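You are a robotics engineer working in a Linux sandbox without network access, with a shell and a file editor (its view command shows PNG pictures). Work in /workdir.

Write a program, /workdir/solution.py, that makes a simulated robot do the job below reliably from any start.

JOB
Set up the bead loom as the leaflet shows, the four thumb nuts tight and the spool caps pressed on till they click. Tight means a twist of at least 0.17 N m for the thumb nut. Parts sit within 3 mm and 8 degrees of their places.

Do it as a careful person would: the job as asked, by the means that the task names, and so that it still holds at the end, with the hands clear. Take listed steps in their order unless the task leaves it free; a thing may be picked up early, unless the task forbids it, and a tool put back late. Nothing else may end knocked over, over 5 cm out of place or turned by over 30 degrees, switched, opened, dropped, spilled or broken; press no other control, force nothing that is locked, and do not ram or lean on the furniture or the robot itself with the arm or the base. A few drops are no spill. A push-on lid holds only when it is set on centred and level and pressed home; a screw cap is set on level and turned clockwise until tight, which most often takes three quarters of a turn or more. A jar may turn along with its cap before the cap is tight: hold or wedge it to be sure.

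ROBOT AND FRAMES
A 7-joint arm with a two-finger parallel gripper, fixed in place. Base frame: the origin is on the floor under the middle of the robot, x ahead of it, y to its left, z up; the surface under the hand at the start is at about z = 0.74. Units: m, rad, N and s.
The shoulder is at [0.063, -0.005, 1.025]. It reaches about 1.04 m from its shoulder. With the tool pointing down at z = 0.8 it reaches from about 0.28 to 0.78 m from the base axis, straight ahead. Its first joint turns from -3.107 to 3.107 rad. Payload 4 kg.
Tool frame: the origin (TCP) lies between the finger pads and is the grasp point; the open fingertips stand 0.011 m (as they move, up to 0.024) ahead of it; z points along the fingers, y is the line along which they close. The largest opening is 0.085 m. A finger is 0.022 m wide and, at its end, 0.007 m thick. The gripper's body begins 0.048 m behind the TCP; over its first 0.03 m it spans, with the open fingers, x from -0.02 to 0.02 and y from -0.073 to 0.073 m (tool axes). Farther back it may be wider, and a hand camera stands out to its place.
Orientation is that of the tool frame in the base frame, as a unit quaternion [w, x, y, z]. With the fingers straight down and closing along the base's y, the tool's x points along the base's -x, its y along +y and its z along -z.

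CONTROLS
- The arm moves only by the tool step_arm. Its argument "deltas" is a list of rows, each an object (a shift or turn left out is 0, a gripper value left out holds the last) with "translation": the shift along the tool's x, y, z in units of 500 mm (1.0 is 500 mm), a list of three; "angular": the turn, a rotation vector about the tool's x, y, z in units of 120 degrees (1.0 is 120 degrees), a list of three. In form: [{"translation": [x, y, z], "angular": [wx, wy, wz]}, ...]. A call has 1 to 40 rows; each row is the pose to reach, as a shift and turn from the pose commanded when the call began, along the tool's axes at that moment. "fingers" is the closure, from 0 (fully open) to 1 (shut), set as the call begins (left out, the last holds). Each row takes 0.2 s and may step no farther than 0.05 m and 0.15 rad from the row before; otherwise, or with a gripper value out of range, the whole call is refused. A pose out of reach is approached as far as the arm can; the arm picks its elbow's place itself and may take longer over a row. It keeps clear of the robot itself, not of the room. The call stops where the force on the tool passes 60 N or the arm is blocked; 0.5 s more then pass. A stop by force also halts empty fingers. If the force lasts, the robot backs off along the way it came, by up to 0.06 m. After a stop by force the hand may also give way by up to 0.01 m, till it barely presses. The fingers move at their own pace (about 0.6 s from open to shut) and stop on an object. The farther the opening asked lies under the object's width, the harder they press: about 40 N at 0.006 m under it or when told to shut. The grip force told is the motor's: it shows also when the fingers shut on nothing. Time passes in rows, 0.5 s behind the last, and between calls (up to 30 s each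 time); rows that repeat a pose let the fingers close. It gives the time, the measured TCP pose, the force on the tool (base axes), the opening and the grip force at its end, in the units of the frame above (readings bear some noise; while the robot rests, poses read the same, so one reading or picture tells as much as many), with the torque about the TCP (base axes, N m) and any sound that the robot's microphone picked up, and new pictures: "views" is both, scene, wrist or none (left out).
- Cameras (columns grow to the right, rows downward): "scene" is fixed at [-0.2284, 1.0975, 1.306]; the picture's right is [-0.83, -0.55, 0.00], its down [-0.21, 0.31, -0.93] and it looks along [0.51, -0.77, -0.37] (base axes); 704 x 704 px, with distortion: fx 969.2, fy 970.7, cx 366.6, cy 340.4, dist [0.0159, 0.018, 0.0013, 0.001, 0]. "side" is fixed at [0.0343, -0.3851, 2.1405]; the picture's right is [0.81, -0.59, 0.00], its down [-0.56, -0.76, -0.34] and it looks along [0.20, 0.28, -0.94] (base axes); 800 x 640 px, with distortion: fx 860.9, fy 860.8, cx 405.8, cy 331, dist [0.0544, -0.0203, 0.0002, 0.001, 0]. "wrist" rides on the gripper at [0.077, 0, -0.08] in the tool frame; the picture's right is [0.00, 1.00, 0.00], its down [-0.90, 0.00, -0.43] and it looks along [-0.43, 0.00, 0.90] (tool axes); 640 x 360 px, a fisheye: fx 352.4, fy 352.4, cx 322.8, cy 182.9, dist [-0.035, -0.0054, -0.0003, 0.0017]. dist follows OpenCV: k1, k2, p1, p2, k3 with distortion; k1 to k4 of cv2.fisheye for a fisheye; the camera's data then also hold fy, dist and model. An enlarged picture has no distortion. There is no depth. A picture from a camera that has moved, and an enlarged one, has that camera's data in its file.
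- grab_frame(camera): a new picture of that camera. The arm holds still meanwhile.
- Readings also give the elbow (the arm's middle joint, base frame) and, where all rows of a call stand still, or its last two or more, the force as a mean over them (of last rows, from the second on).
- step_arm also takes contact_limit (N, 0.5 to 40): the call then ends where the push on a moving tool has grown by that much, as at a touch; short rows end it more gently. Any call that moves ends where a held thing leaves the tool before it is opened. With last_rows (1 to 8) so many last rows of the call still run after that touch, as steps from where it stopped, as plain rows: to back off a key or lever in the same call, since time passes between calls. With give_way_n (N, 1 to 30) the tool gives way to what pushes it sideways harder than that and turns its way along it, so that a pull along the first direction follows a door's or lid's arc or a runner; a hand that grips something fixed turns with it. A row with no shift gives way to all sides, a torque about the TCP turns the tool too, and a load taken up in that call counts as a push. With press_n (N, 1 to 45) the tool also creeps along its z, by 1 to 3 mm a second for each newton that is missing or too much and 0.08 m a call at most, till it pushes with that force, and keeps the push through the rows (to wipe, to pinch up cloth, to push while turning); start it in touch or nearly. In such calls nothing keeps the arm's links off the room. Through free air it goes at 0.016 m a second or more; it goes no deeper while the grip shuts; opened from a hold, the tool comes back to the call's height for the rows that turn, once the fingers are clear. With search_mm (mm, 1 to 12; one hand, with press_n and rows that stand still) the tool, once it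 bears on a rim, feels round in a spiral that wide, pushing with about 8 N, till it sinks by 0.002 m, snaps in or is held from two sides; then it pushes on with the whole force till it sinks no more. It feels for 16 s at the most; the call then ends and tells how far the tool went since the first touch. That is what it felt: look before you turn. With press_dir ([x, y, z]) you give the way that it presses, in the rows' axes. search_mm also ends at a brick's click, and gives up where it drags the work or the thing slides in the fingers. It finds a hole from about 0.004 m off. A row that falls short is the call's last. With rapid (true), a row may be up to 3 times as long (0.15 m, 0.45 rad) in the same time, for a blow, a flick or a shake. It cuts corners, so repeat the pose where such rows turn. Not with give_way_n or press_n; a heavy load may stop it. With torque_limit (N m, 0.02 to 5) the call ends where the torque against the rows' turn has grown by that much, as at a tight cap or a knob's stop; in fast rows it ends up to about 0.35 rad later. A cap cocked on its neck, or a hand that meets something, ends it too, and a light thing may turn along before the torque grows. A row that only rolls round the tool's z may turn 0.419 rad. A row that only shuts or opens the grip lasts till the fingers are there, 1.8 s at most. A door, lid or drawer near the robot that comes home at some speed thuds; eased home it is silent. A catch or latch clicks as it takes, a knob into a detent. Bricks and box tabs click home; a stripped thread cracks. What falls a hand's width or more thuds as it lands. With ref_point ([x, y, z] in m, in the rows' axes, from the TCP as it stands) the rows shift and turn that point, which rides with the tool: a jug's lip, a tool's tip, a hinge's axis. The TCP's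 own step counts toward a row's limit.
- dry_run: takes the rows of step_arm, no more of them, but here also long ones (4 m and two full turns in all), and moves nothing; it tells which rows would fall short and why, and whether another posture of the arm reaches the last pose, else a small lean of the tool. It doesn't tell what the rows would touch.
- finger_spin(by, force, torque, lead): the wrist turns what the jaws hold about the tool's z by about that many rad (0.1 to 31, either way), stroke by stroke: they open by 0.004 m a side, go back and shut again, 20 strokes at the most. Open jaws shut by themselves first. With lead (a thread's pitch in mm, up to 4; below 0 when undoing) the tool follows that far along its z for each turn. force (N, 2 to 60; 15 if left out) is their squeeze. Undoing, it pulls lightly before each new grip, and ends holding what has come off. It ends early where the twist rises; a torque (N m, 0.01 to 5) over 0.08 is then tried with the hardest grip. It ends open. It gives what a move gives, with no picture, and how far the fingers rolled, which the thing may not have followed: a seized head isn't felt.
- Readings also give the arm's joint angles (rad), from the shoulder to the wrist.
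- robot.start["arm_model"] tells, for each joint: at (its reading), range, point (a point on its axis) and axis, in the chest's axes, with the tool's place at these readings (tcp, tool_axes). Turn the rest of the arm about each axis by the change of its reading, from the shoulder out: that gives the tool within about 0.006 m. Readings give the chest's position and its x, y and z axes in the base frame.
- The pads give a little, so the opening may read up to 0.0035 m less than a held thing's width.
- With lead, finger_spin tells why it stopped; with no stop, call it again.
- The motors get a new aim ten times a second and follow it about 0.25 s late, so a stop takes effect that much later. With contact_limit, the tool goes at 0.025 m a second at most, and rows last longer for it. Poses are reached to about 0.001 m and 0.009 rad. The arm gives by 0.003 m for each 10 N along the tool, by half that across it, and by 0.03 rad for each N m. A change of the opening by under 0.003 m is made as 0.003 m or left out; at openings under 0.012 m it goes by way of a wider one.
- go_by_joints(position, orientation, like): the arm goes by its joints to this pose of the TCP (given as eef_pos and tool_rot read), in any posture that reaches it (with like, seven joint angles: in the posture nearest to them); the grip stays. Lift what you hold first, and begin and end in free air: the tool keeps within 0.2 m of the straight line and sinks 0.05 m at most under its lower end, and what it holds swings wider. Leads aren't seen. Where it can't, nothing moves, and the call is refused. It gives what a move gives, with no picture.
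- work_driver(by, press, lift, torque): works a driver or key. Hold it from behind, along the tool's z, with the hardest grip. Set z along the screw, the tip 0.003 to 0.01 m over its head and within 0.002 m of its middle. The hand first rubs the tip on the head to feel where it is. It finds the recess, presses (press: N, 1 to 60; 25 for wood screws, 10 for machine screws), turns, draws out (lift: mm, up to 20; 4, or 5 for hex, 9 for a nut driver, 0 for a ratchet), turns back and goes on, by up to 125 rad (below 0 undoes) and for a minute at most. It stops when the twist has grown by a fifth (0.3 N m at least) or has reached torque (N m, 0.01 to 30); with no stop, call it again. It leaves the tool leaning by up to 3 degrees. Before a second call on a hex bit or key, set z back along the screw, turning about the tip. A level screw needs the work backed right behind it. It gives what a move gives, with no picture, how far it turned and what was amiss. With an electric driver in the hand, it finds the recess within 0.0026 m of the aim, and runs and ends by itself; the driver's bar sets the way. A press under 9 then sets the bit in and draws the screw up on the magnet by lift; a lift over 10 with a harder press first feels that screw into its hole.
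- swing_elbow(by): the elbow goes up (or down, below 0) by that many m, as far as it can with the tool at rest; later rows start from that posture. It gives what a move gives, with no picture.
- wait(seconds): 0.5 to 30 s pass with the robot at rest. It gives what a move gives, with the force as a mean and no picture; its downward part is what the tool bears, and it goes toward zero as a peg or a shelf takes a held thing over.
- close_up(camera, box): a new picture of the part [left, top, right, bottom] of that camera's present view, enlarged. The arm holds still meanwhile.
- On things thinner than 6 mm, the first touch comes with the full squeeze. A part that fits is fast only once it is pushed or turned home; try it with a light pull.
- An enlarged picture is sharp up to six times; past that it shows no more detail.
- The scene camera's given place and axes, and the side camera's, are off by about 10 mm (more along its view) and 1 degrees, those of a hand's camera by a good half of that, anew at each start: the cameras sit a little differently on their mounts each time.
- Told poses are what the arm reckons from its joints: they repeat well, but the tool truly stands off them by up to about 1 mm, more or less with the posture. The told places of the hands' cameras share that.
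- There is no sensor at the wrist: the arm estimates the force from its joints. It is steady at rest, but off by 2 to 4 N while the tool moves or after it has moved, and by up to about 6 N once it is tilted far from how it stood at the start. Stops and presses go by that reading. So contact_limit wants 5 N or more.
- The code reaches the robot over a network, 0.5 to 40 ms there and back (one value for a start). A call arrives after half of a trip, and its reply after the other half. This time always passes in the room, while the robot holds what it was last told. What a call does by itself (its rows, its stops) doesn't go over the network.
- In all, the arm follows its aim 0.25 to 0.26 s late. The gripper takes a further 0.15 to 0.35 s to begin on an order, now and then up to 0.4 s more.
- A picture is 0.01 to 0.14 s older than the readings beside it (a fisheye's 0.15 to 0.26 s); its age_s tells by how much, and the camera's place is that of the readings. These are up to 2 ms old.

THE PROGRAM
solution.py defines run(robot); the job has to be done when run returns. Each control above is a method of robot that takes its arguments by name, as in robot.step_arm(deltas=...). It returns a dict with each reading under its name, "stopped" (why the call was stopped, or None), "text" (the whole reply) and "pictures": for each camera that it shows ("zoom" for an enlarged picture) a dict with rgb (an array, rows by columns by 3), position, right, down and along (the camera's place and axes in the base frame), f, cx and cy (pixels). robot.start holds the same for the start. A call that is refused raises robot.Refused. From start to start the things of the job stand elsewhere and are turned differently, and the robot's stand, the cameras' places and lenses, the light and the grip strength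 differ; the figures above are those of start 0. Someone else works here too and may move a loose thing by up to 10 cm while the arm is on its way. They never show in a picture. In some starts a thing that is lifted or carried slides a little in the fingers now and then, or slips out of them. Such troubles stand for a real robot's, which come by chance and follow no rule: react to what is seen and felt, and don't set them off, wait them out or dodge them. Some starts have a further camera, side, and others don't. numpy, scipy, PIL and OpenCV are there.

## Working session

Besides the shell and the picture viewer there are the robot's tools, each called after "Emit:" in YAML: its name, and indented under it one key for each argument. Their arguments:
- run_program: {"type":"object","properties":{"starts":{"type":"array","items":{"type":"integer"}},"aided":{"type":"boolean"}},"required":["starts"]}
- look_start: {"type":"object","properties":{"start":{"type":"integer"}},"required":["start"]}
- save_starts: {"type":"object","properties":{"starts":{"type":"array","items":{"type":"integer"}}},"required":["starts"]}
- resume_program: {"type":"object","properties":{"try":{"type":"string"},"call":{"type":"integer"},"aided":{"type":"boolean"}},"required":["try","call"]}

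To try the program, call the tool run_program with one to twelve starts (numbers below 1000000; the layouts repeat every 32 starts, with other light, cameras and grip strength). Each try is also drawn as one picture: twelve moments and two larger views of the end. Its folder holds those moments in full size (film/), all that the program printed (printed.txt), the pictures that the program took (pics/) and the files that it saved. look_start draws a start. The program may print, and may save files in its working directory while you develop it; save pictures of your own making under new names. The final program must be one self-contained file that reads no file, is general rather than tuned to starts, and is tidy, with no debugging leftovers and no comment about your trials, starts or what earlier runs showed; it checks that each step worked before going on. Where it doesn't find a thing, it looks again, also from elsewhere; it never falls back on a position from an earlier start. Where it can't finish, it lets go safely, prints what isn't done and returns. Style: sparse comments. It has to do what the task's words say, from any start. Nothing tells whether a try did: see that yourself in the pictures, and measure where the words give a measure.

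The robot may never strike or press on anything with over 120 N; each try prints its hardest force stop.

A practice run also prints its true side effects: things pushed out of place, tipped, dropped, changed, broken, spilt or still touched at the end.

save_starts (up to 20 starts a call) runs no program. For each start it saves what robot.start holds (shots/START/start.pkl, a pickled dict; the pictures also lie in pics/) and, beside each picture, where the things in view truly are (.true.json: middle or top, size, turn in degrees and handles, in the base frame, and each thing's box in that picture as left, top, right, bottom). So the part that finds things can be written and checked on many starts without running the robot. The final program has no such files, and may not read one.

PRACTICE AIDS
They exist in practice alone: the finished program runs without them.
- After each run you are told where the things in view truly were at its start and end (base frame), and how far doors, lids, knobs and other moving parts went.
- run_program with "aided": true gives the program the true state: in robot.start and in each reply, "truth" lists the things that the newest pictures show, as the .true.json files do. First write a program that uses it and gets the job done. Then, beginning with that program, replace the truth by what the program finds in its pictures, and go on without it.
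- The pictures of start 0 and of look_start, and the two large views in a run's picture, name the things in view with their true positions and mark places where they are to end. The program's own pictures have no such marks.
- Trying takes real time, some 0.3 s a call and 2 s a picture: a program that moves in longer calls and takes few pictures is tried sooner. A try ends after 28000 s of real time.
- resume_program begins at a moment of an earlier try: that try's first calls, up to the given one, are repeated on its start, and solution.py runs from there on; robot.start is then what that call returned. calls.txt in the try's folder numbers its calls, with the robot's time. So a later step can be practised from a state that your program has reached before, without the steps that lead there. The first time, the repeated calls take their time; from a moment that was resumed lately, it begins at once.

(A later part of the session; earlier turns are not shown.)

```bash
cd /workdir; cat src/30_view.py
```

```text
# ---------------------------------------------------------------- pictures and fitting

PIXEL_SHIFT = -0.5
EDGE_LOGS = np.log(np.arange(256, dtype=np.float32) + 20)
EDGE_CHANNELS = np.array([[0.33, 0.9, -0.4], [0.34, -0.9, -0.4], [0.33, 0.0, 0.8]], np.float32)
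EDGE_FLOOR = 0.02


def told_camera(picture):
    rot = np.array([picture['right'], picture['down'], picture['along']], float).T
    return frame(picture['position'], Rotation.from_matrix(rot).as_matrix())


class View:
    """An enlarged picture of the hand camera. The rig holds the camera's correction, shared by all views."""

    def __init__(self, picture, rig):
        self.rig = rig
        self.told = told_camera(picture)
        self.f = picture['f']
        self.centre = np.array([picture['cx'], picture['cy']])
        self.rgb = picture['rgb']
        self.size = np.array(self.rgb.shape[1::-1])
        self.hand, self.load = None, []
        self.bins = self.ground = None

    @property
    def pose(self):
        return self.told @ self.rig.fix

    @property
    def tool(self):
        return self.pose @ inv(self.rig.eye)

    def project(self, points):
        local = apply(inv(self.pose), points)
        return self.f * local[..., :2] / np.maximum(local[..., 2:], 1e-4) + self.centre + PIXEL_SHIFT

    def inside(self, pixels, margin=0):
        off = np.abs(pixels - (self.size - 1) / 2) - (self.size - 1) / 2 + margin
        return (off[..., 0] <= 0) & (off[..., 1] <= 0)

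    def plane(self, grid, z):
        """The homography from a grid's (column, row) at that height to pixels."""
        lens = np.array([[self.f, 0, self.centre[0] + PIXEL_SHIFT], [0, self.f, self.centre[1] + PIXEL_SHIFT], [0, 0, 1]])
        return lens @ inv(self.pose)[:3] @ np.array([[0, CELL, grid[0]], [CELL, 0, grid[1]], [0, 0, z], [0, 0, 1]])

    def features(self, pixels, blur):
        """Blurred lightness and hue at the pixels."""
        box = np.array(cv2.boundingRect(pixels.reshape(-1, 2).astype(np.float32)))
        low = np.clip(box[:2] - 3 * blur, 0, self.size - 2).astype(int)
        high = np.clip(box[:2] + box[2:] + 3 * blur + 1, low + 2, self.size).astype(int)
        logs = cv2.LUT(self.rgb[low[1]:high[1], low[0]:high[0]], EDGE_LOGS)
        return sample(cv2.GaussianBlur(logs, (0, 0), blur), pixels - low) @ EDGE_CHANNELS

    def cover(self, shape, pose, ground, grow=0.0):
        for hull in shape.hulls:
            points = apply(pose, hull + grow * np.sign(hull - hull.mean(0)))
            points = points[apply(inv(self.pose), points)[:, 2] > 4 * MM]
            if len(points) > 2:
                cv2.fillConvexPoly(self.ground, cv2.convexHull(self.project(points).round().astype(np.int32)), ground)

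    def hidden(self, points, others):
        eye = self.pose[:3, 3]
        hidden, sights = np.zeros(len(points), bool), unit(points[::4] - eye)
        carried = [(shape, self.tool @ pose) for shape, pose in [(self.hand, np.eye(4))] + self.load]
        for shape, pose in list(others) + carried:
            if (norm(np.cross(sights, pose[:3, 3] - eye)) < shape.radius + MM).any():
                back = inv(pose)
                hidden |= shape.hides(apply(back, eye), apply(back, points), 0.8 * MM)
        return hidden


def sample(image, pixels):
    pixels = np.asarray(pixels, np.float32)
    flat = pixels.reshape(-1, 2)
    width = 1024
    padded = np.zeros(((len(flat) // width + 1) * width, 2), np.float32)
    padded[:len(flat)] = flat
    values = cv2.remap(image, padded.reshape(-1, width, 2), None, cv2.INTER_LINEAR, borderMode=cv2.BORDER_REPLICATE)
    return values.reshape(len(padded), -1)[:len(flat)].reshape(pixels.shape[:-1] + image.shape[2:])


def match_edges(view, shape, pose, reach, others=()):
    """For each edge sample in sight, how far off (m) the picture's nearest clear edge lies."""
    camera = view.pose
    local, tangents, weights, numbers = shape.outline(apply(inv(pose), camera[:3, 3]))
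    points = apply(pose, local)
    pixels = view.project(points)
    keep = np.flatnonzero(view.inside(pixels, 4))
    keep = keep[~view.hidden(points[keep], others)]
    if len(keep) < 6:
        return None
    points, pixels = points[keep], pixels[keep]
    along = view.project(points + 1e-4 * tangents[keep] @ pose[:3, :3].T) - pixels
    seen = apply(inv(camera), points)
    scale = view.f / seen[:, 2]
    weights = weights[keep] * np.minimum(1, 1.3 * norm(along) / (1e-4 * scale))
    along = unit(along)
    normals = along[:, ::-1] * [1, -1]
    reach_px = max(reach * np.median(scale), 1.2)
    pitch = max(0.7, reach_px / 5)
    least = 1.0 if view.f < 1500 else 1.5
    blur = min((b for b in (1.0, 1.5, 2.5, 4.0, 7.0) if b >= least), key=lambda b: abs(b - 0.8 * pitch))
    steps = np.arange(-11, 12) * pitch
    probe = pixels[:, None] + steps[None, :, None] * normals[:, None]
    left, right = view.features(np.array([probe + s * 1.2 * blur * along[:, None] for s in (-1, 1)]), blur)
    values = left + right
    slope = norm(values[:, 2:] - values[:, :-2]) * blur / (4 * pitch)
    slope = np.maximum(slope - 0.3 * norm(left - right)[:, 1:-1], 0)
    middle = slope[:, 1:-1]
    peaks = (middle >= slope[:, :-2]) & (middle > slope[:, 2:])
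    clear = middle ** 2 / (middle ** 2 + EDGE_FLOOR ** 2)
    merit = peaks * clear * middle ** 0.3 * np.exp(-0.5 * (steps[2:-2] / reach_px) ** 2)
    best, rows = merit.argmax(1), np.arange(len(keep))
    a, b, c = (slope[rows, best + k] for k in range(3))
    offsets = steps[best + 2] + pitch * np.clip(0.5 * (a - c) / np.minimum(a - 2 * b + c, -1e-9), -1, 1)
    pull = np.c_[normals, -(normals * seen[:, :2]).sum(1) / seen[:, 2]]
    return dict(points=points, seen=seen, pull=pull, offsets=offsets / scale, weights=weights, numbers=numbers[keep],
                clear=(peaks * clear)[rows, best], pixel=1 / np.median(scale), pixels=pixels, normals=normals)


def pose_rows(match, view, pose):
    pull = match['pull'] @ view.pose[:3, :3].T
    return np.c_[pull, np.cross(match['points'] - pose[:3, 3], pull)]


def trust(match, reach):
    width = max(0.5 * reach, 0.6 * match['pixel'])
    fits = 1 / (1 + (match['offsets'] / width) ** 2) ** 2
    return match['weights'] * match['clear'] * fits / (3 * width) ** 2


def looseness(shift, rot, axes=np.eye(3)):
    """Weights of a prior, from its spreads along and about the given axes."""
    weights = np.zeros((6, 6))
    weights[:3, :3] = axes @ np.diag(1 / np.broadcast_to(shift, 3) ** 2) @ axes.T
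    weights[3:, 3:] = axes @ np.diag(1 / np.broadcast_to(rot, 3) ** 2) @ axes.T
    return weights


def fit(shape, pose, views, reaches, prior, others=(), anchor=None):
    """Moves the pose till the shape's edges lie on those of the pictures."""
    anchor = pose if anchor is None else anchor
    for reach in reaches:
        normal, pushed = prior.copy(), prior @ twist_between(pose, anchor)
        for view in views:
            match = match_edges(view, shape, pose, reach * MM, others)
            if match is not None:
                rows = pose_rows(match, view, pose)
                weighted = rows.T * trust(match, reach * MM)
                normal += weighted @ rows
                pushed += weighted @ match['offsets']
        pose = nudged(pose, np.linalg.solve(normal, pushed))
    return pose


def edge_support(shape, pose, views, others=(), within=0.35 * MM):
    """The share of the edges in sight that the pictures bear out, and their length."""
    found = total = 0.0
    for view in views:
        match = match_edges(view, shape, pose, 1.5 * within, others)
        if match is not None:
            width = max(within, 0.9 * match['pixel'])
            found += (match['weights'] * match['clear'] * np.exp(-0.5 * (match['offsets'] / width) ** 2)).sum()
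            total += match['weights'].sum()
    return found / max(total, 1e-9), total * shape.step * MM


def calibrate(shape, pose, views, reaches, prior):
    """Fits the pose of a large thing and the camera's correction together."""
    rig, anchor = views[0].rig, pose
    for reach in reaches:
        normal = np.zeros((12, 12))
        normal[:6, :6], normal[6:, 6:] = prior, looseness(8 * MM, 0.8 * DEG)
        pushed = normal @ np.r_[twist_between(pose, anchor), twist_between(rig.fix, np.eye(4))]
        for view in views:
            match = match_edges(view, shape, pose, reach * MM)
            if match is None:
                continue
            camera_rows = -np.c_[match['pull'], np.cross(match['seen'], match['pull'])]
            rows = np.c_[pose_rows(match, view, pose), camera_rows]
            weighted = rows.T * trust(match, reach * MM)
            own, push = weighted @ rows, weighted @ match['offsets']
            # Each view may be off a little by itself, as the arm's own reckoning is.
            gain = own[:, 6:] @ np.linalg.inv(own[6:, 6:] + looseness(0.25 * MM, 0.0005))
            normal += own - gain @ own[6:]
            pushed += push - gain @ push[6:]
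        step = np.linalg.solve(normal, pushed)
        pose, rig.fix = nudged(pose, step[:6]), rig.fix @ frame(step[6:9], turn(step[9:]))
    return pose
```

```bash
cd /workdir; cat src/35_scene.py
```

```text
# ---------------------------------------------------------------- finding the things

TABLE = 0.74
CELL, CORNER, CELLS = 2 * MM, np.array([0.1, -0.8]), (500, 800)
BIN_LOW, BIN_STEP, BIN_COUNT = np.array([-2.3, -1.2, -0.8]), np.array([0.1, 0.02, 0.03]), (33, 115, 76)
UNSEEN, PLAIN, RIM, BED = range(4)


def evidence_table():
    """For each ground and colour bin: how much the bin speaks for each colour against that ground (-1 to 1)."""
    bins = np.indices(BIN_COUNT).reshape(3, -1).T * BIN_STEP + BIN_LOW
    fits = np.zeros((len(bins), len(COLOURS)), np.float32)
    for k, modes in enumerate(TINTS.values()):
        for mode in modes:
            fits[:, k] = np.maximum(fits[:, k], np.exp(-0.5 * norm((bins - mode[:3]) / mode[3:]) ** 2))
    table = np.zeros((4, *fits.shape), np.float32)
    for ground, colour in ((PLAIN, 'plain'), (RIM, 'walnut'), (BED, 'wood')):
        behind = np.maximum(fits[:, 0], fits[:, COLOURS.index(colour)])
        table[ground, :, :-1] = np.log((fits[:, :-1] + 0.03) / (behind[:, None] + 0.05)) / 3
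        table[ground, :, 0] = 2 * behind ** 0.25 - 1
    return table


def tones(rgb):
    logs = np.log(rgb.astype(np.float32) + 12)
    return logs @ np.array([[1 / 3, 1, 0], [1 / 3, -1, 1], [1 / 3, 0, -1]], np.float32)


def commonest_tone(views):
    pixels = np.vstack([tones(cv2.resize(view.rgb, (64, 64), interpolation=cv2.INTER_AREA)).reshape(-1, 3) for view in views])
    pixels = pixels[pixels[:, 0] > np.median(pixels[:, 0]) - 0.5]
    counts, *ticks = np.histogram2d(pixels[:, 1], pixels[:, 2], 160, [[-0.4, 0.4]] * 2)
    peak = np.unravel_index(ndimage.gaussian_filter(counts, 2).argmax(), counts.shape)
    hue = np.array([ticks[0][peak[0]], ticks[1][peak[1]]])
    return np.median(pixels[norm(pixels[:, 1:] - hue) < 0.02], 0).astype(np.float32)


def cells_of(points):
    cells = np.rint((points[..., :2] - CORNER) / CELL).astype(np.intp)
    return np.clip(cells[..., 0], 0, CELLS[0] - 1), np.clip(cells[..., 1], 0, CELLS[1] - 1)


def stamp(image, points, value):
    """Raises the map to the value within the points' outline."""
    corners = cv2.convexHull(np.rint((points[:, 1::-1] - CORNER[::-1]) / CELL * 16).astype(np.int32))
    mask = cv2.fillConvexPoly(np.zeros(CELLS, np.uint8), corners, 1, cv2.LINE_8, 4) > 0
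    image[mask] = np.maximum(image[mask], value[mask] if np.ndim(value) else value)


def overhead(views, z, image_of):
    """The mean over the views of something in their pixels, as a map at that height."""
    sums = np.zeros((*CELLS, 2), np.float32)
    for view in views:
        seen = (view.ground > 0).astype(np.float32)
        sums += cv2.warpPerspective(cv2.merge([image_of(view) * seen, seen]), view.plane(CORNER, TABLE + z * MM),
                                    CELLS[::-1], flags=cv2.INTER_LINEAR | cv2.WARP_INVERSE_MAP)
    return sums[..., 0] / np.maximum(sums[..., 1], 1)


def search_map(image, boxes, yaws):
    """For each cell, the best match of a pattern of weighted boxes (mm) over the yaws, and that yaw."""
    half = int(np.hypot(np.abs(boxes)[:, :2].max(), np.abs(boxes)[:, 2:4].max()) * MM / CELL) + 1
    offsets = (np.indices((2 * half + 1,) * 2).T.swapaxes(0, 1) - half) * CELL / MM
    best, best_yaw = np.full(CELLS, -np.inf, np.float32), np.zeros(CELLS)
    for yaw in yaws:
        x, y = np.moveaxis(offsets @ turn(EZ * yaw)[:2, :2], -1, 0)
        pattern = np.zeros(x.shape, np.float32)
        for x0, x1, y0, y1, weight in boxes:
            pattern[(x >= x0) & (x <= x1) & (y >= y0) & (y <= y1)] = weight
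        match = cv2.filter2D(image, -1, pattern / pattern.clip(0).sum(), borderType=cv2.BORDER_CONSTANT)
        best_yaw[match > best] = yaw
        best = np.maximum(best, match)
    return best, best_yaw


def peaks(match, yaws, count, apart, least):
    found, match = [], match.copy()
    while len(found) < count and match.max() > least:
        row, column = np.unravel_index(match.argmax(), CELLS)
        found.append((frame([*(CORNER + CELL * np.array([row, column])), TABLE], turn(EZ * yaws[row, column])), match.max()))
        cv2.circle(match, (int(column), int(row)), int(apart / CELL), -9.0, -1)
    return found


def about(x, y):
    return -x / 2, x / 2, -y / 2, y / 2


class Kind:
    """A sort of part: how its colour shows in maps (height, length, width), the attitudes that it can rest in,
    and the turns (in half turns) that keep its rough outline."""

    def __init__(self, name, shape, count, colour, prints, attitudes, flips=()):
        self.name, self.shape, self.count, self.prints = name, shape, count, prints
        self.colour = COLOURS.index(colour)
        self.attitudes = [turn(np.array([x, y, 0]) * DEG) for x, y in attitudes]
        self.flips = [np.eye(4)] + [frame(rot=turn(flip * np.pi)) for flip in flips]
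        self.turned = not shape.boxes


UP, OVER, FLAT, ASIDE = (0, 0), (180, 0), (90, 0), (0, 90)
CHEEK = Kind('cheek', cheek_shape(), 4, 'walnut', [(40, 52, 18), (14, 60, 52)], [UP, FLAT, ASIDE], [EX, EY, EZ])
ROLLER = Kind('roller', roller_shape(), 2, 'wood', [(16, 80, 22)], [ASIDE])
BRIDGE = Kind('bridge', bridge_shape(), 2, 'wood', [(14, 122, 18)], [UP, FLAT], [EX])
NUT = Kind('thumb nut', nut_shape(), 4, 'brass', [(15, 22, 22)], [UP, OVER, (0, 64), (0, -64), ASIDE, (0, -90)])
BLACK_SPOOL = Kind('black spool', spool_shape('black'), 1, 'black', [(17, 26, 26)], [UP, ASIDE])
WHITE_SPOOL = Kind('white spool', spool_shape('pale'), 1, 'wood', [(37, 24, 24), (15, 36, 36)], [UP, ASIDE])
CAP = Kind('spool cap', cap_shape(), 2, 'yellow', [(13, 14, 14)], [UP, ASIDE], [EX * k / 4 for k in range(1, 8)])
TEAL_TIN = Kind('teal tin', tin_shape('teal'), 1, 'teal', [(26, 32, 32)], [UP, ASIDE], [EX])
RED_TIN = Kind('red tin', tin_shape('red'), 1, 'red', [(26, 32, 32)], [UP, ASIDE], [EX])
LARGE_KINDS, SMALL_KINDS = [CHEEK, ROLLER, BRIDGE, TEAL_TIN, RED_TIN], [NUT, BLACK_SPOOL, WHITE_SPOOL, CAP]
KINDS = LARGE_KINDS + SMALL_KINDS
BED_SHAPE, LEAFLET_SHAPE = bed_shape(), leaflet_shape()
ON_TABLE = looseness([0.03, 0.03, 1.5 * MM], [0.003, 0.003, 0.2])


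class Thing:
    def __init__(self, kind, pose):
        self.kind, self.shape, self.pose = kind, kind.shape, pose
        self.merit = self.colours = self.support = 0.0

    @property
    def place(self):
        return self.pose[:3, 3]


class Scene:
    """Where everything is: the table's front edge, the bed, the mats, the leaflet, the loose and the fitted parts."""

    def __init__(self, views):
        self.evidence, self.random = evidence_table(), np.random.default_rng(1)
        self.tone = commonest_tone(views)
        self.grounds = np.full(CELLS, PLAIN, np.uint8)
        self.floor, self.cloth, self.clutter = np.zeros((3, *CELLS), np.float32)
        self.bed = self.leaflet = None
        self.front, self.mats, self.loose, self.fitted = 0.0, [], [], []

    @property
    def things(self):
        return self.loose + [Thing(kind, self.bed @ pose) for kind, pose in self.fitted]

    def solids(self, near=None, without=None):
        things = [thing for thing in self.things if thing is not without and (near is None or norm(thing.place - near) < 0.2)]
        return [(thing.shape, thing.pose) for thing in things] + [(BED_SHAPE, self.bed)] * (self.bed is not None)

    def read(self, views, explained=()):
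        """Sorts each view's pixels into colour bins and marks the ground that lies behind them."""
        for view in views:
            if view.bins is None:
                rgb = cv2.GaussianBlur(view.rgb, (0, 0), 0.8)
                tone = tones(rgb) - self.tone
                tone[rgb.min(-1) > 243] = (0.9, 0, 0)
                bins = np.rint((tone - BIN_LOW) / BIN_STEP).astype(np.int32)
                view.bins = np.ravel_multi_index(np.moveaxis(bins, -1, 0), BIN_COUNT, mode='clip').astype(np.int32)
            view.ground = cv2.warpPerspective(self.grounds, view.plane(CORNER, TABLE + 4 * MM), tuple(view.size), flags=cv2.INTER_NEAREST)
            if self.bed is not None:
                view.cover(BED_SHAPE, self.bed, BED, 2 * MM)
            if self.leaflet is not None:
                view.cover(LEAFLET_SHAPE, self.leaflet, UNSEEN)
            view.cover(view.hand, view.tool, UNSEEN, 2.5 * MM)
            for thing in explained:
                view.cover(thing.shape, thing.pose, UNSEEN, 1.0 * MM)

    def colour_map(self, views, z, colour):
        return overhead(views, z, lambda view: self.evidence[view.ground, view.bins, colour])

    def find_table(self, views):
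        self.grounds[:] = PLAIN
        self.read(views)
        plain = self.colour_map(views, 0, COLOURS.index('plain')) > 0.3
        row = 20 + int(np.argmax(np.convolve(plain[:, 150:-150].mean(1), np.repeat([1, -1], 10), 'same')[20:200]))
        gain = np.cumsum(plain[row + 4:row + 20].mean(0) - 0.5)
        first, last = np.argmin(gain[:CELLS[1] // 2]), CELLS[1] // 2 + np.argmax(gain[CELLS[1] // 2:])
        self.front = CORNER[0] + row * CELL
        self.grounds[:] = UNSEEN
        self.grounds[row + 1:, first + 3:last - 3] = PLAIN

    def find_bed(self, views):
        """The bed's rough pose, perhaps half a turn off."""
        self.bed = None
        self.read(views)
        wood = self.colour_map(views, BED_TOP, COLOURS.index('wood'))
        pattern = [(*about(370, 180), -1), (*about(340, 150), 1)]
        found = peaks(*search_map(wood, pattern, np.arange(0, np.pi, 4 * DEG)), 1, 0.1, 0.15)
        return found[0][0] if found else None

    def settle_bed(self, pose, views):
        """Calibrates the camera on the bed and tells its two long sides apart."""
        marks = apply(pose, BED_SHAPE.patches[:, :3])
        views = [view for view in views if view.inside(view.project(marks)).mean() > 0.15]
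        self.read(views)
        outlines = [copy.copy(view) for view in views]
        for view in outlines:
            wood = (self.evidence[PLAIN, view.bins, COLOURS.index('wood')] > 0.1).astype(np.uint8)
            view.rgb = cv2.merge([cv2.medianBlur(60 + 100 * wood, 9)] * 3)
        pose = calibrate(bed_board(6.0, 0.0).done(), pose, outlines, [30, 30, 20, 20, 14, 14, 10, 10, 7, 7, 5, 3], ON_TABLE)
        pose = calibrate(BED_SHAPE, pose, views, [3, 3, 2, 2, 1.5], ON_TABLE)
        pose = max((pose, pose @ frame(rot=turn(EZ * np.pi))), key=lambda p: edge_support(BED_SHAPE, p, views)[0])
        self.bed = calibrate(BED_SHAPE, frame([*pose[:2, 3], TABLE], pose[:3, :3]), views, [1.5, 1, 1, 0.6, 0.6, 0.4, 0.4], ON_TABLE)
        return edge_support(BED_SHAPE, self.bed, views)[0]

    def find_leaflet(self, views):
        self.leaflet = None
        self.read(views)
        light = overhead(views, 2, lambda view: np.clip(tones(view.rgb)[..., 0] - self.tone[0], -0.2, 0.4))
        light[:int((self.front + 0.15 - CORNER[0]) / CELL)] = 0
        y = LEAFLET_WIDTH / 2
        pattern = [(-10, 10, -y - 14, y + 14, -0.85), (1, 10, -y, y, 1)]
        for pose, _ in peaks(*search_map(light, pattern, np.arange(-30, 31, 1.5) * DEG), 1, 0.1, 0.1):
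            pose = pose @ frame(2 * MM * EZ, turn(EY * LEAFLET_LEAN))
            prior = looseness([0.02, 0.03, MM], [0.002, 0.05, 0.05], turn(EZ * np.arctan2(pose[1, 0], pose[0, 0])))
            self.leaflet = fit(LEAFLET_SHAPE, pose, views, [20, 20, 14, 10, 7, 4, 2, 1], prior)

    def find_mats(self, views):
        self.mats = []
        self.floor[:] = 0
        self.grounds[self.grounds == RIM] = PLAIN
        self.read(views)
        rims = np.maximum(self.colour_map(views, 7, COLOURS.index('walnut')), -0.5) + 0.5
        for width in MAT_WIDTHS:
            pattern = [(*about(MAT_LENGTH + 1, width + 1), 1), (*about(MAT_LENGTH - 10, width - 10), 0)]
            shape = mat_shape(width)
            for pose, _ in peaks(*search_map(rims, pattern, np.arange(0, np.pi, 2 * DEG)), 2, 0.2, 0.3):
                pose = fit(shape, pose, views, [4, 3, 2, 1], ON_TABLE, [(BED_SHAPE, self.bed)])
                self.mats.append((edge_support(shape, pose, views)[0], shape, pose))
        self.mats.sort(key=lambda mat: -mat[0])
        self.mats = [(shape, pose) for k, (support, shape, pose) in enumerate(self.mats)
                     if support > 0.3 and all(norm(pose[:3, 3] - better[2][:3, 3]) > 0.15 for better in self.mats[:k])]
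        for shape, pose in self.mats:
            stamp(self.floor, apply(pose, shape.hulls[0]), MAT_TOP * MM)
        inside = self.floor > 0
        rim = ndimage.binary_dilation(inside, iterations=2) & ~ndimage.binary_erosion(inside, iterations=5)
        self.grounds[rim & (self.grounds == PLAIN)] = RIM

    def find_clutter(self, views):
        """Heights for the cloth and for whatever else the models don't explain."""
        self.read(views, self.things)
        cloth = ndimage.binary_opening(self.colour_map(views, 6, COLOURS.index('cloth')) > 0.1, iterations=2)
        self.cloth = np.minimum(0.5 * CELL * ndimage.distance_transform_edt(ndimage.binary_closing(cloth, iterations=3)), 35 * MM)
        odd = ndimage.binary_opening(self.colour_map(views, 10, 0) < -0.3, np.ones((2, 2))) & (self.cloth == 0)
        self.clutter = np.maximum(self.cloth, odd * (self.floor + 6 * MM))

    def bearing(self):
        """The heights that parts rest on."""
        heights = self.floor.copy()
        stamp(heights, apply(self.bed, BED_SHAPE.hulls[0]), BED_TOP * MM)
        return heights

    def colour_merit(self, patches, rots, places, views):
        """For many poses, the area (m^2) of the patches whose colours the pictures bear out."""
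        points = patches[:, :3] @ rots.swapaxes(1, 2) + places[:, None]
        colours, merit = patches[:, 7].astype(int), np.zeros(len(rots))
        for view in views:
            facing = (unit(view.pose[:3, 3] - places)[:, None] @ rots)[:, 0] @ patches[:, 3:6].T
            which, patch = np.nonzero(facing > 0)
            pixels = view.project(points[which, patch])
            u, v = np.clip(pixels + 0.5, 0, view.size - 1).astype(np.intp).T
            evidence = self.evidence[view.ground[v, u], view.bins[v, u], colours[patch]] * view.inside(pixels)
            merit += np.bincount(which, evidence * facing[which, patch] * patches[patch, 6], len(rots))
        return merit / len(views)

    def best_pose(self, shape, rots, places, views, bearing):
        if bearing is not None:
            rims = shape.rims @ rots.swapaxes(1, 2) + places[:, None] * [1, 1, 0]
            places[:, 2] = TABLE + (bearing[cells_of(rims)] - rims[..., 2]).max(1)
        merits = self.colour_merit(shape.patches, rots, places, views)
        return merits.max(), frame(places[merits.argmax()], rots[merits.argmax()])

    def guesses(self, kind, near, views):
        """For each attitude, the best pose by colour: level, and also leaning where the ground is uneven."""
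        shape, bearing = kind.shape, self.bearing()
        shifts = np.array([(x, y, 0) for x in (-5, 0, 5) for y in (-5, 0, 5)]) * MM
        for attitude in kind.attitudes:
            yaws = [0] if kind.turned and abs(attitude[2, 2]) > 0.99 else np.arange(0, np.pi, 15 * DEG)
            rots = np.repeat([turn(EZ * yaw) @ attitude for yaw in yaws], len(shifts), 0)
            merit, pose = self.best_pose(shape, rots, near + np.tile(shifts, (len(yaws), 1)), views, bearing)
            for lean in (0, min(14 * DEG, 5 * MM / shape.radius)):
                under = cells_of(apply(pose, shape.rims) + 0.6 * shifts[:, None])
                if merit < -0.1 * shape.radius ** 2 or (lean and not np.ptp(bearing[under] + self.cloth[under])):
                    break
                for scatter in (1.0, 1.0, 0.8, 0.6, 0.5, 0.4, 0.3, 0.2) if lean else (1.0, 0.6, 0.4):
                    noise = self.random.normal(size=(40, 6)) * scatter * (np.arange(40) > 0)[:, None]
                    rots = Rotation.from_rotvec(noise[:, 3:] * [lean, lean, 6 * DEG]).as_matrix() @ pose[:3, :3]
                    floor = None if lean and scatter < 0.7 else bearing
                    merit, pose = self.best_pose(shape, rots, pose[:3, 3] + noise[:, :3] * 2.5 * MM, views, floor)
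                yield merit, pose, not lean

    def weighed(self, kind, pose, views, others):
        thing = Thing(kind, pose)
        thing.support, length = edge_support(kind.shape, pose, views, others)
        thing.colours = self.colour_merit(kind.shape.face, pose[None, :3, :3], pose[None, :3, 3], views)[0]
        thing.merit = thing.colours + 6 * MM * (thing.support - 0.4) * length / len(views)
        return thing

    def recognise(self, kind, near, views, others):
        """The thing of that kind that best explains the pictures near a place, or None."""
        views = views_of(near, views)
        guesses = list(self.guesses(kind, near, views)) if views else []
        found = []
        for merit, pose, level in guesses:
            if merit > max(0.0, 0.6 * max(guess[0] for guess in guesses)):
                prior = looseness([4 * MM, 4 * MM, 0.5 * MM], [0.005, 0.005, 0.2]) if level else looseness(3 * MM, 0.2)
                rough = fit(kind.shape, pose, views, [3, 2.5, 2, 1.5], prior, others)
                for flip in kind.flips:
                    fitted = fit(kind.shape, rough @ flip, views, [1.5, 1, 0.7, 0.5], prior, others, pose @ flip)
                    found.append(self.weighed(kind, fitted, views, others))
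        return max(found, key=lambda thing: thing.merit, default=None)

    def missing(self, kind):
        return kind.count - sum(thing.kind is kind for thing in self.things)

    def seeds(self, kind, views, count):
        for z, length, width in kind.prints:
            colours = overhead(views, z, lambda view: self.evidence[view.ground, view.bins, kind.colour].clip(0))
            pattern = [(*about(length + 12, width + 12), -0.4), (*about(length, width), 1)]
            matches = search_map(colours, pattern, np.arange(0, np.pi, np.pi if length == width else 12 * DEG))
            for seed, match in peaks(*matches, count, min(kind.shape.radius + 5 * MM, 35 * MM), max(0.02, 0.2 * matches[0].max())):
                yield seed[:3, 3] + min(z, 20) * MM * EZ

    def candidates(self, kind, views, without=None):
        for near in self.seeds(kind, views, self.missing(kind) + 1):
            thing = self.recognise(kind, near, views, self.solids(near, without))
            if thing and plausible(thing):
                yield thing

    def find_parts(self, views):
        """Takes the best explanations first, till each kind has its number."""
        self.loose = []
        for kinds in (LARGE_KINDS, LARGE_KINDS, SMALL_KINDS, SMALL_KINDS, KINDS):
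            kinds = [kind for kind in kinds if self.missing(kind)]
            if kinds:
                self.read(views, self.things)
                candidates = [thing for kind in kinds for thing in self.candidates(kind, views)]
                for thing in sorted(candidates, key=lambda thing: -thing.merit):
                    if self.missing(thing.kind) and not any(overlap(thing, other) for other in self.things):
                        self.loose.append(thing)


def views_of(place, views, most=6):
    views = [view for view in views if view.inside(view.project(place), 8)]
    views = [view for view in views if not view.hidden(place[None], []).any()]
    return sorted(views, key=lambda view: norm(view.pose[:3, 3] - place) / view.f)[:most]


def plausible(thing):
    return thing.support > 0.4 and thing.colours > 0.08 * thing.shape.radius ** 2


def overlap(a, b):
    if norm(a.place - b.place) > a.shape.radius + b.shape.radius:
        return False
    for one, other in ((a, b), (b, a)):
        inner = apply(inv(other.pose) @ one.pose, 0.8 * one.shape.patches[:, :3])
        if other.shape.holds(inner).mean() > 0.08:
            return True
    return False
```

```bash
cd /workdir; cat src/40_arm.py src/50_space.py
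```

```text
# ---------------------------------------------------------------- the arm

ROW_SHIFT, ROW_TURN = 0.046, 0.14
FULL_OPENING = 0.085


def pointing(yaw, pitch=0.0):
    """The tool points down, its camera toward yaw; a positive pitch lifts the camera."""
    return turn(EZ * yaw) @ np.diag([1.0, -1.0, -1.0]) @ turn(EY * pitch)


class Kinematics:
    def __init__(self, start):
        model = start['arm_model']
        chest = frame(start['chest position'], np.array(start['chest axes'], float).T)
        self.zero = np.array(model['at'], float)
        self.limits = np.array(model['range'], float) + [0.008, -0.008]
        self.points = apply(chest, model['point'])
        self.axes = unit(np.array(model['axis'], float) @ chest[:3, :3].T)
        self.home = tool_pose(start)
        self.shoulder = np.r_[self.points[0, :2], self.points[1, 2]]
        self.upper, self.fore = norm(self.points[3] - self.points[1]), norm(self.points[5] - self.points[3])
        self.hand = norm(self.home[:3, 3] - self.points[5])

    def forward(self, joints):
        rot, shift, points, axes = np.eye(3), np.zeros(3), [], []
        for point, axis, change in zip(self.points, self.axes, joints - self.zero):
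            points.append(rot @ point + shift)
            axes.append(rot @ axis)
            rot = rot @ turn(axis * change)
            shift = points[-1] - rot @ point
        return frame(shift, rot) @ self.home, np.array(points), np.array(axes)

    def follow(self, joints, goal, rounds=3):
        """The joints after the least change that brings the tool to the goal, and what is left to go."""
        for _ in range(rounds):
            pose, points, axes = self.forward(joints)
            left = np.r_[goal[:3, 3] - pose[:3, 3], 0.3 * cv2.Rodrigues(goal[:3, :3] @ pose[:3, :3].T)[0][:, 0]]
            if norm(left) < 3e-4:
                break
            jacobian = np.c_[np.cross(axes, pose[:3, 3] - points), 0.3 * axes].T
            for _ in range(2):
                change = jacobian.T @ np.linalg.solve(jacobian @ jacobian.T + 1e-4 * np.eye(6), left)
                free = (joints + change > self.limits[:, 0]) & (joints + change < self.limits[:, 1])
                if free.all():
                    break
                jacobian = jacobian * free
            joints = np.clip(joints + change / max(1, np.abs(change).max() / 0.3), *self.limits.T)
        return joints, norm(left)

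    def trace(self, joints, poses):
        """The joints at the end of a path, or None where the arm can't follow it."""
        for pose in poses:
            joints, left = self.follow(joints, pose, 6)
            if left > 2e-3:
                return None
        return joints

    def postures(self, poses):
        """Rough joints with the elbow straight up, and how far (rad) they stay from their ends."""
        x, z = poses[..., :3, 0], poses[..., :3, 2]
        wrist = poses[..., :3, 3] - self.hand * z - self.shoulder
        azimuth, level = np.arctan2(wrist[..., 1], wrist[..., 0]), norm(wrist[..., :2])
        cosine = (norm(wrist) ** 2 - self.upper ** 2 - self.fore ** 2) / (2 * self.upper * self.fore)
        bend = np.arccos(np.clip(cosine, -1, 1))
        rise = np.arctan2(wrist[..., 2], level) - np.arctan2(self.upper * np.sin(bend), self.fore + self.upper * np.cos(bend))
        out = np.stack([np.cos(azimuth), np.sin(azimuth), 0 * azimuth], -1)
        fore = out * np.cos(rise)[..., None] + EZ * np.sin(rise)[..., None]
        left = np.cross(EZ, out)
        under = np.cross(left, fore)
        roll = np.arctan2((z * left).sum(-1), (z * under).sum(-1))
        flex = np.arccos(np.clip((z * fore).sum(-1), -1, 1))
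        flipped = np.abs(roll) > 2.0
        roll, flex = np.where(flipped, wrap(roll + np.pi), roll), np.where(flipped, -flex, flex)
        hinge = left * np.cos(roll)[..., None] - under * np.sin(roll)[..., None]
        spin = np.arctan2((x * hinge).sum(-1), (x * np.cross(z, hinge)).sum(-1))
        joints = np.stack([azimuth, np.pi / 2 - rise - bend, 0 * bend, bend, -roll, flex, spin], -1)
        room = np.minimum(joints - self.limits[:, 0], self.limits[:, 1] - joints) - 0.03
        room[..., 3] = np.minimum(3 * (self.limits[3, 1] - bend), 0.6 * (bend - 0.3))
        return joints, np.minimum(room.min(-1), 5 * (level - 0.17))

    def coordinates(self, pose):
        """Radius, azimuth, height, lean (two) and yaw: paths straight in these suit the arm."""
        off = pose[:2, 3] - self.shoulder[:2]
        azimuth = np.arctan2(off[1], off[0])
        rot = turn(-EZ * azimuth) @ pose[:3, :3]
        lean = swing(-EZ, rot[:, 2])
        x = lean.T @ rot[:, 0]
        return np.array([norm(off), azimuth, pose[2, 3], *turn_of(lean)[:2], np.arctan2(x[1], x[0])])

    def pose_at(self, coordinates):
        radius, azimuth, z, lean_x, lean_y, yaw = coordinates
        about = turn(EZ * azimuth)
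        return frame(about[:, 0] * radius + [*self.shoulder[:2], z], about @ turn([lean_x, lean_y, 0]) @ pointing(yaw))

    def rows_between(self, a, b, share=1.0):
        sweep = np.abs(b - a)
        turning = abs(b[1] + b[5] - a[1] - a[5])
        count = max(1, int(max(norm([sweep[0], sweep[2], sweep[1] * min(a[0], b[0])]) / ROW_SHIFT, turning / ROW_TURN) / share))
        while True:
            poses = [self.pose_at(a + (b - a) * k / count) for k in range(count + 1)]
            steps = np.array([twist_between(u, v) for u, v in zip(poses, poses[1:])])
            excess = max(norm(steps[:, :3]).max() / ROW_SHIFT, norm(steps[:, 3:]).max() / ROW_TURN) / share
            if excess <= 1:
                return poses[1:]
            count = int(np.ceil(count * excess))


def tool_pose(reading):
    w, x, y, z = reading['tool_rot']
    return frame(reading['eef_pos'], Rotation.from_quat([x, y, z, w]).as_matrix())


def closure(opening):
    return float(np.clip(1 - opening / FULL_OPENING, 0, 1))


def straight(start, goal, step=ROW_SHIFT):
    twist = twist_between(start, goal)
    count = max(1, int(np.ceil(max(norm(twist[:3]) / step, norm(twist[3:]) / ROW_TURN))))
    return [nudged(start, twist * k / count) for k in range(1, count + 1)]


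class Arm:
    """Moves the tool and takes pictures. eye is the camera's true pose in the tool frame."""

    def __init__(self, robot):
        self.robot = robot
        self.reading = robot.start
        self.kinematics = Kinematics(robot.start)
        self.aim = self.tool
        self.lens = robot.start['pictures']['wrist']
        self.mounts = [inv(self.tool) @ told_camera(self.lens)]
        self.fix = np.eye(4)
        self.still = True

    @property
    def tool(self):
        return tool_pose(self.reading)

    @property
    def joints(self):
        return np.array(self.reading['joint angles'], float)

    @property
    def opening(self):
        return self.reading['opening']

    @property
    def force(self):
        return np.array(self.reading['contact_force'], float)

    @property
    def eye(self):
        mean = np.mean(self.mounts, 0)
        u, _, v = np.linalg.svd(mean[:3, :3])
        return frame(mean[:3, 3], u @ v) @ self.fix

    def call(self, name, **arguments):
        self.reading = getattr(self.robot, name)(**arguments)
        self.aim, self.still = self.tool, False
        return self.reading

    def follow(self, poses, settle=0, **options):
        """Runs the tool through the poses. True if it got to the last one."""
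        poses = list(poses) + [poses[-1]] * settle
        while poses:
            back = inv(self.aim)
            steps = [back @ pose for pose in poses[:40]]
            count = next((k for k, s in enumerate(steps) if np.trace(s[:3, :3]) < -0.7 or norm(s[:3, 3]) > 0.48), len(steps))
            deltas = [dict(translation=(s[:3, 3] / 0.5).tolist(), angular=(turn_of(s[:3, :3]) / (120 * DEG)).tolist())
                      for s in steps[:count]]
            reply = self.call('step_arm', deltas=deltas, **options)
            left = twist_between(self.tool, poses[count - 1])
            if reply['stopped'] or norm(left[:3]) > 5 * MM or norm(left[3:]) > 0.035 or 'out of reach' in reply['text']:
                return False
            self.aim, poses = poses[count - 1], poses[count:]
        self.still = settle > 1
        return True

    def line(self, goal, step=ROW_SHIFT, settle=0, **options):
        return self.follow(straight(self.aim, goal, step), settle, **options)

    def ends(self, goal):
        """The coordinates of here and of the goal, such that the last joint stays within its range between them."""
        ends = [self.kinematics.coordinates(pose) for pose in (self.aim, goal)]
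        for end, spin in zip(ends, (self.joints[6], self.kinematics.postures(goal)[0][6])):
            end[5] = spin + wrap(end[5] - spin)
        return ends

    def rest(self):
        if not self.still:
            self.follow([self.aim], 2)

    def place_exactly(self, goal, within=0.3 * MM):
        for _ in range(3):
            self.rest()
            left = twist_between(self.tool, goal)
            if norm(left[:3]) < within and norm(left[3:]) < 0.007:
                return
            self.aim = self.tool
            self.line(goal, 0.02, settle=2)

    def set_opening(self, opening):
        self.follow([self.aim], 2, fingers=closure(opening))

    def pixels_of(self, points, tool=None):
        """Where points fall in the hand camera's fisheye picture."""
        local = apply(inv((self.tool if tool is None else tool) @ self.eye), points)
        theta = np.arctan2(norm(local[..., :2]), local[..., 2])
        bent = theta * (1 + sum(k * theta ** (2 * n + 2) for n, k in enumerate(self.lens['dist'][:4])))
        return unit(local[..., :2]) * (self.lens['f'] * bent)[..., None] + [self.lens['cx'], self.lens['cy']]

    def look(self, points, load=()):
        """An enlarged picture that holds the points, as far as they are in view."""
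        self.rest()
        size = np.array(self.lens['rgb'].shape[1::-1])
        pixels = np.clip(self.pixels_of(points), 0, size)
        half = np.minimum(np.maximum(np.ptp(pixels, axis=0) / 2, 45), size / 2)
        middle = np.clip((pixels.min(0) + pixels.max(0)) / 2, half, size - half)
        box = np.clip(np.r_[middle - half, middle + half], 0, np.tile(size, 2))
        return self.close_up(box.round().tolist(), load)

    def close_up(self, box, load=()):
        picture = self.robot.close_up(camera='wrist', box=box)['pictures']['zoom']
        view = View(picture, self)
        view.hand, view.load = hand_shape(self.opening), list(load)
        if len(self.mounts) < 16:
            self.mounts.append(inv(self.tool) @ view.told)
        return view

    def viewpoint(self, target, distance, yaw, slant):
        """The tool pose from which the camera, on the yaw side, sees the target that far off the vertical."""
        sight = self.eye[:3, :3] @ unit(np.array([0, -0.12, 1.0]))
        rot = pointing(yaw, np.arctan2(-sight[0], sight[2]) - slant)
        return frame(target - rot @ (sight * distance + self.eye[:3, 3]), rot)


# ---------------------------------------------------------------- room for the hand

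LEVELS = np.r_[0:14, 14:60:2, 60:124:4, 124:340:12] * MM


def hand_points(opening):
    """Points of the hand and wrist in the tool frame, each with the room that it needs."""
    gap, tip = opening / 2 / MM, finger_tip(opening) / MM
    knuckle = 64 + 0.24 * gap
    halves = [((-11, -5.5, 0, 5.5, 11), (gap, gap + 7), tip - np.array([0, 5, 11, 18, 26]), [1.2]),
              ((-7.5, 0, 7.5), [gap + 13.5], tip - np.array([6, 12, 20, 30]), [1.2]),
              ((-14, 0, 14), (gap + 6, gap + 19), (tip - 37, tip - 48), [3]),
              ((-14, 0, 14), (gap + 26, gap + 33), (tip - 42, tip - 55), [3]),
              ((-19, 19), (6, gap / 2 + 11, gap + 16), (tip - 42, tip - 55), [3]),
              ((-11, 11), (knuckle - 14, knuckle), (tip - 60, tip - 75, -72, -94), [5]),
              ((-20, 20), (7, 24, 42), (-48, -65, -82, -100), [6]),
              ((69.5, 81.5, 93.5), [12], (-86, -101, -116), [7]),
              ((40, 55), [10], (-110, -125), [8]),
              ((-54, -38), (5, 16), (-83, -101, -119), [7]),
              ((55, 76), (11, 28, 44), (-141, -165), [9])]
    points = np.array([point for half in halves for point in itertools.product(*half)], float)
    rings = [(r * np.cos(a), r * np.sin(a), z, 12) for a in np.arange(8) * np.pi / 4
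             for r, z in zip([37] * 6 + [50] * 2, (-102, -125, -150, -180, -215, -250, -285, -330))]
    return np.vstack([points, points * [1, -1, 1, 1], rings]) * MM


class Space:
    """For each height, how far each cell lies from the nearest thing that stands higher."""

    def __init__(self, scene, without=None):
        heights = np.maximum(scene.floor, scene.clutter)
        for shape, pose in scene.solids(without=without):
            for hull in shape.hulls:
                points = apply(pose, hull)
                stamp(heights, points, points[:, 2].max() - TABLE)
        if scene.leaflet is not None:
            board, normal = apply(scene.leaflet, LEAFLET_SHAPE.hulls[0]), scene.leaflet[:3, 0]
            cells = np.moveaxis(np.indices(CELLS), 0, -1) * CELL + CORNER
            slope = ((cells - scene.leaflet[:2, 3]) @ normal[:2] + 4 * MM) / -normal[2]
            top = board[:, 2].max() - TABLE + 10 * MM
            stamp(heights, np.vstack([board, board + 0.15 * normal]), np.minimum(slope + 2 * MM, top))
        self.gaps = np.zeros((len(LEVELS), *CELLS), np.uint8)
        for gaps, level in zip(self.gaps, LEVELS):
            free = (heights <= level + 0.2 * MM).astype(np.uint8)
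            gaps[:] = np.minimum(cv2.distanceTransform(free, cv2.DIST_L2, 5), 63) * 4

    def gap(self, points):
        level = np.searchsorted(LEVELS, points[..., 2] - TABLE, 'right') - 1
        return self.gaps[(level.clip(0), *cells_of(points))] * (level >= 0) * (CELL / 4)

    def room(self, tools, points, under=0.0):
        """For each tool pose, the least room to spare beside the points, were they that much lower."""
        places = points[:, :3] @ tools[:, :3, :3].swapaxes(1, 2) + tools[:, None, :3, 3]
        places[..., 2] -= points[:, 3] + np.reshape(under, (-1, 1))
        return (self.gap(places) - points[:, 3]).min(1)
```

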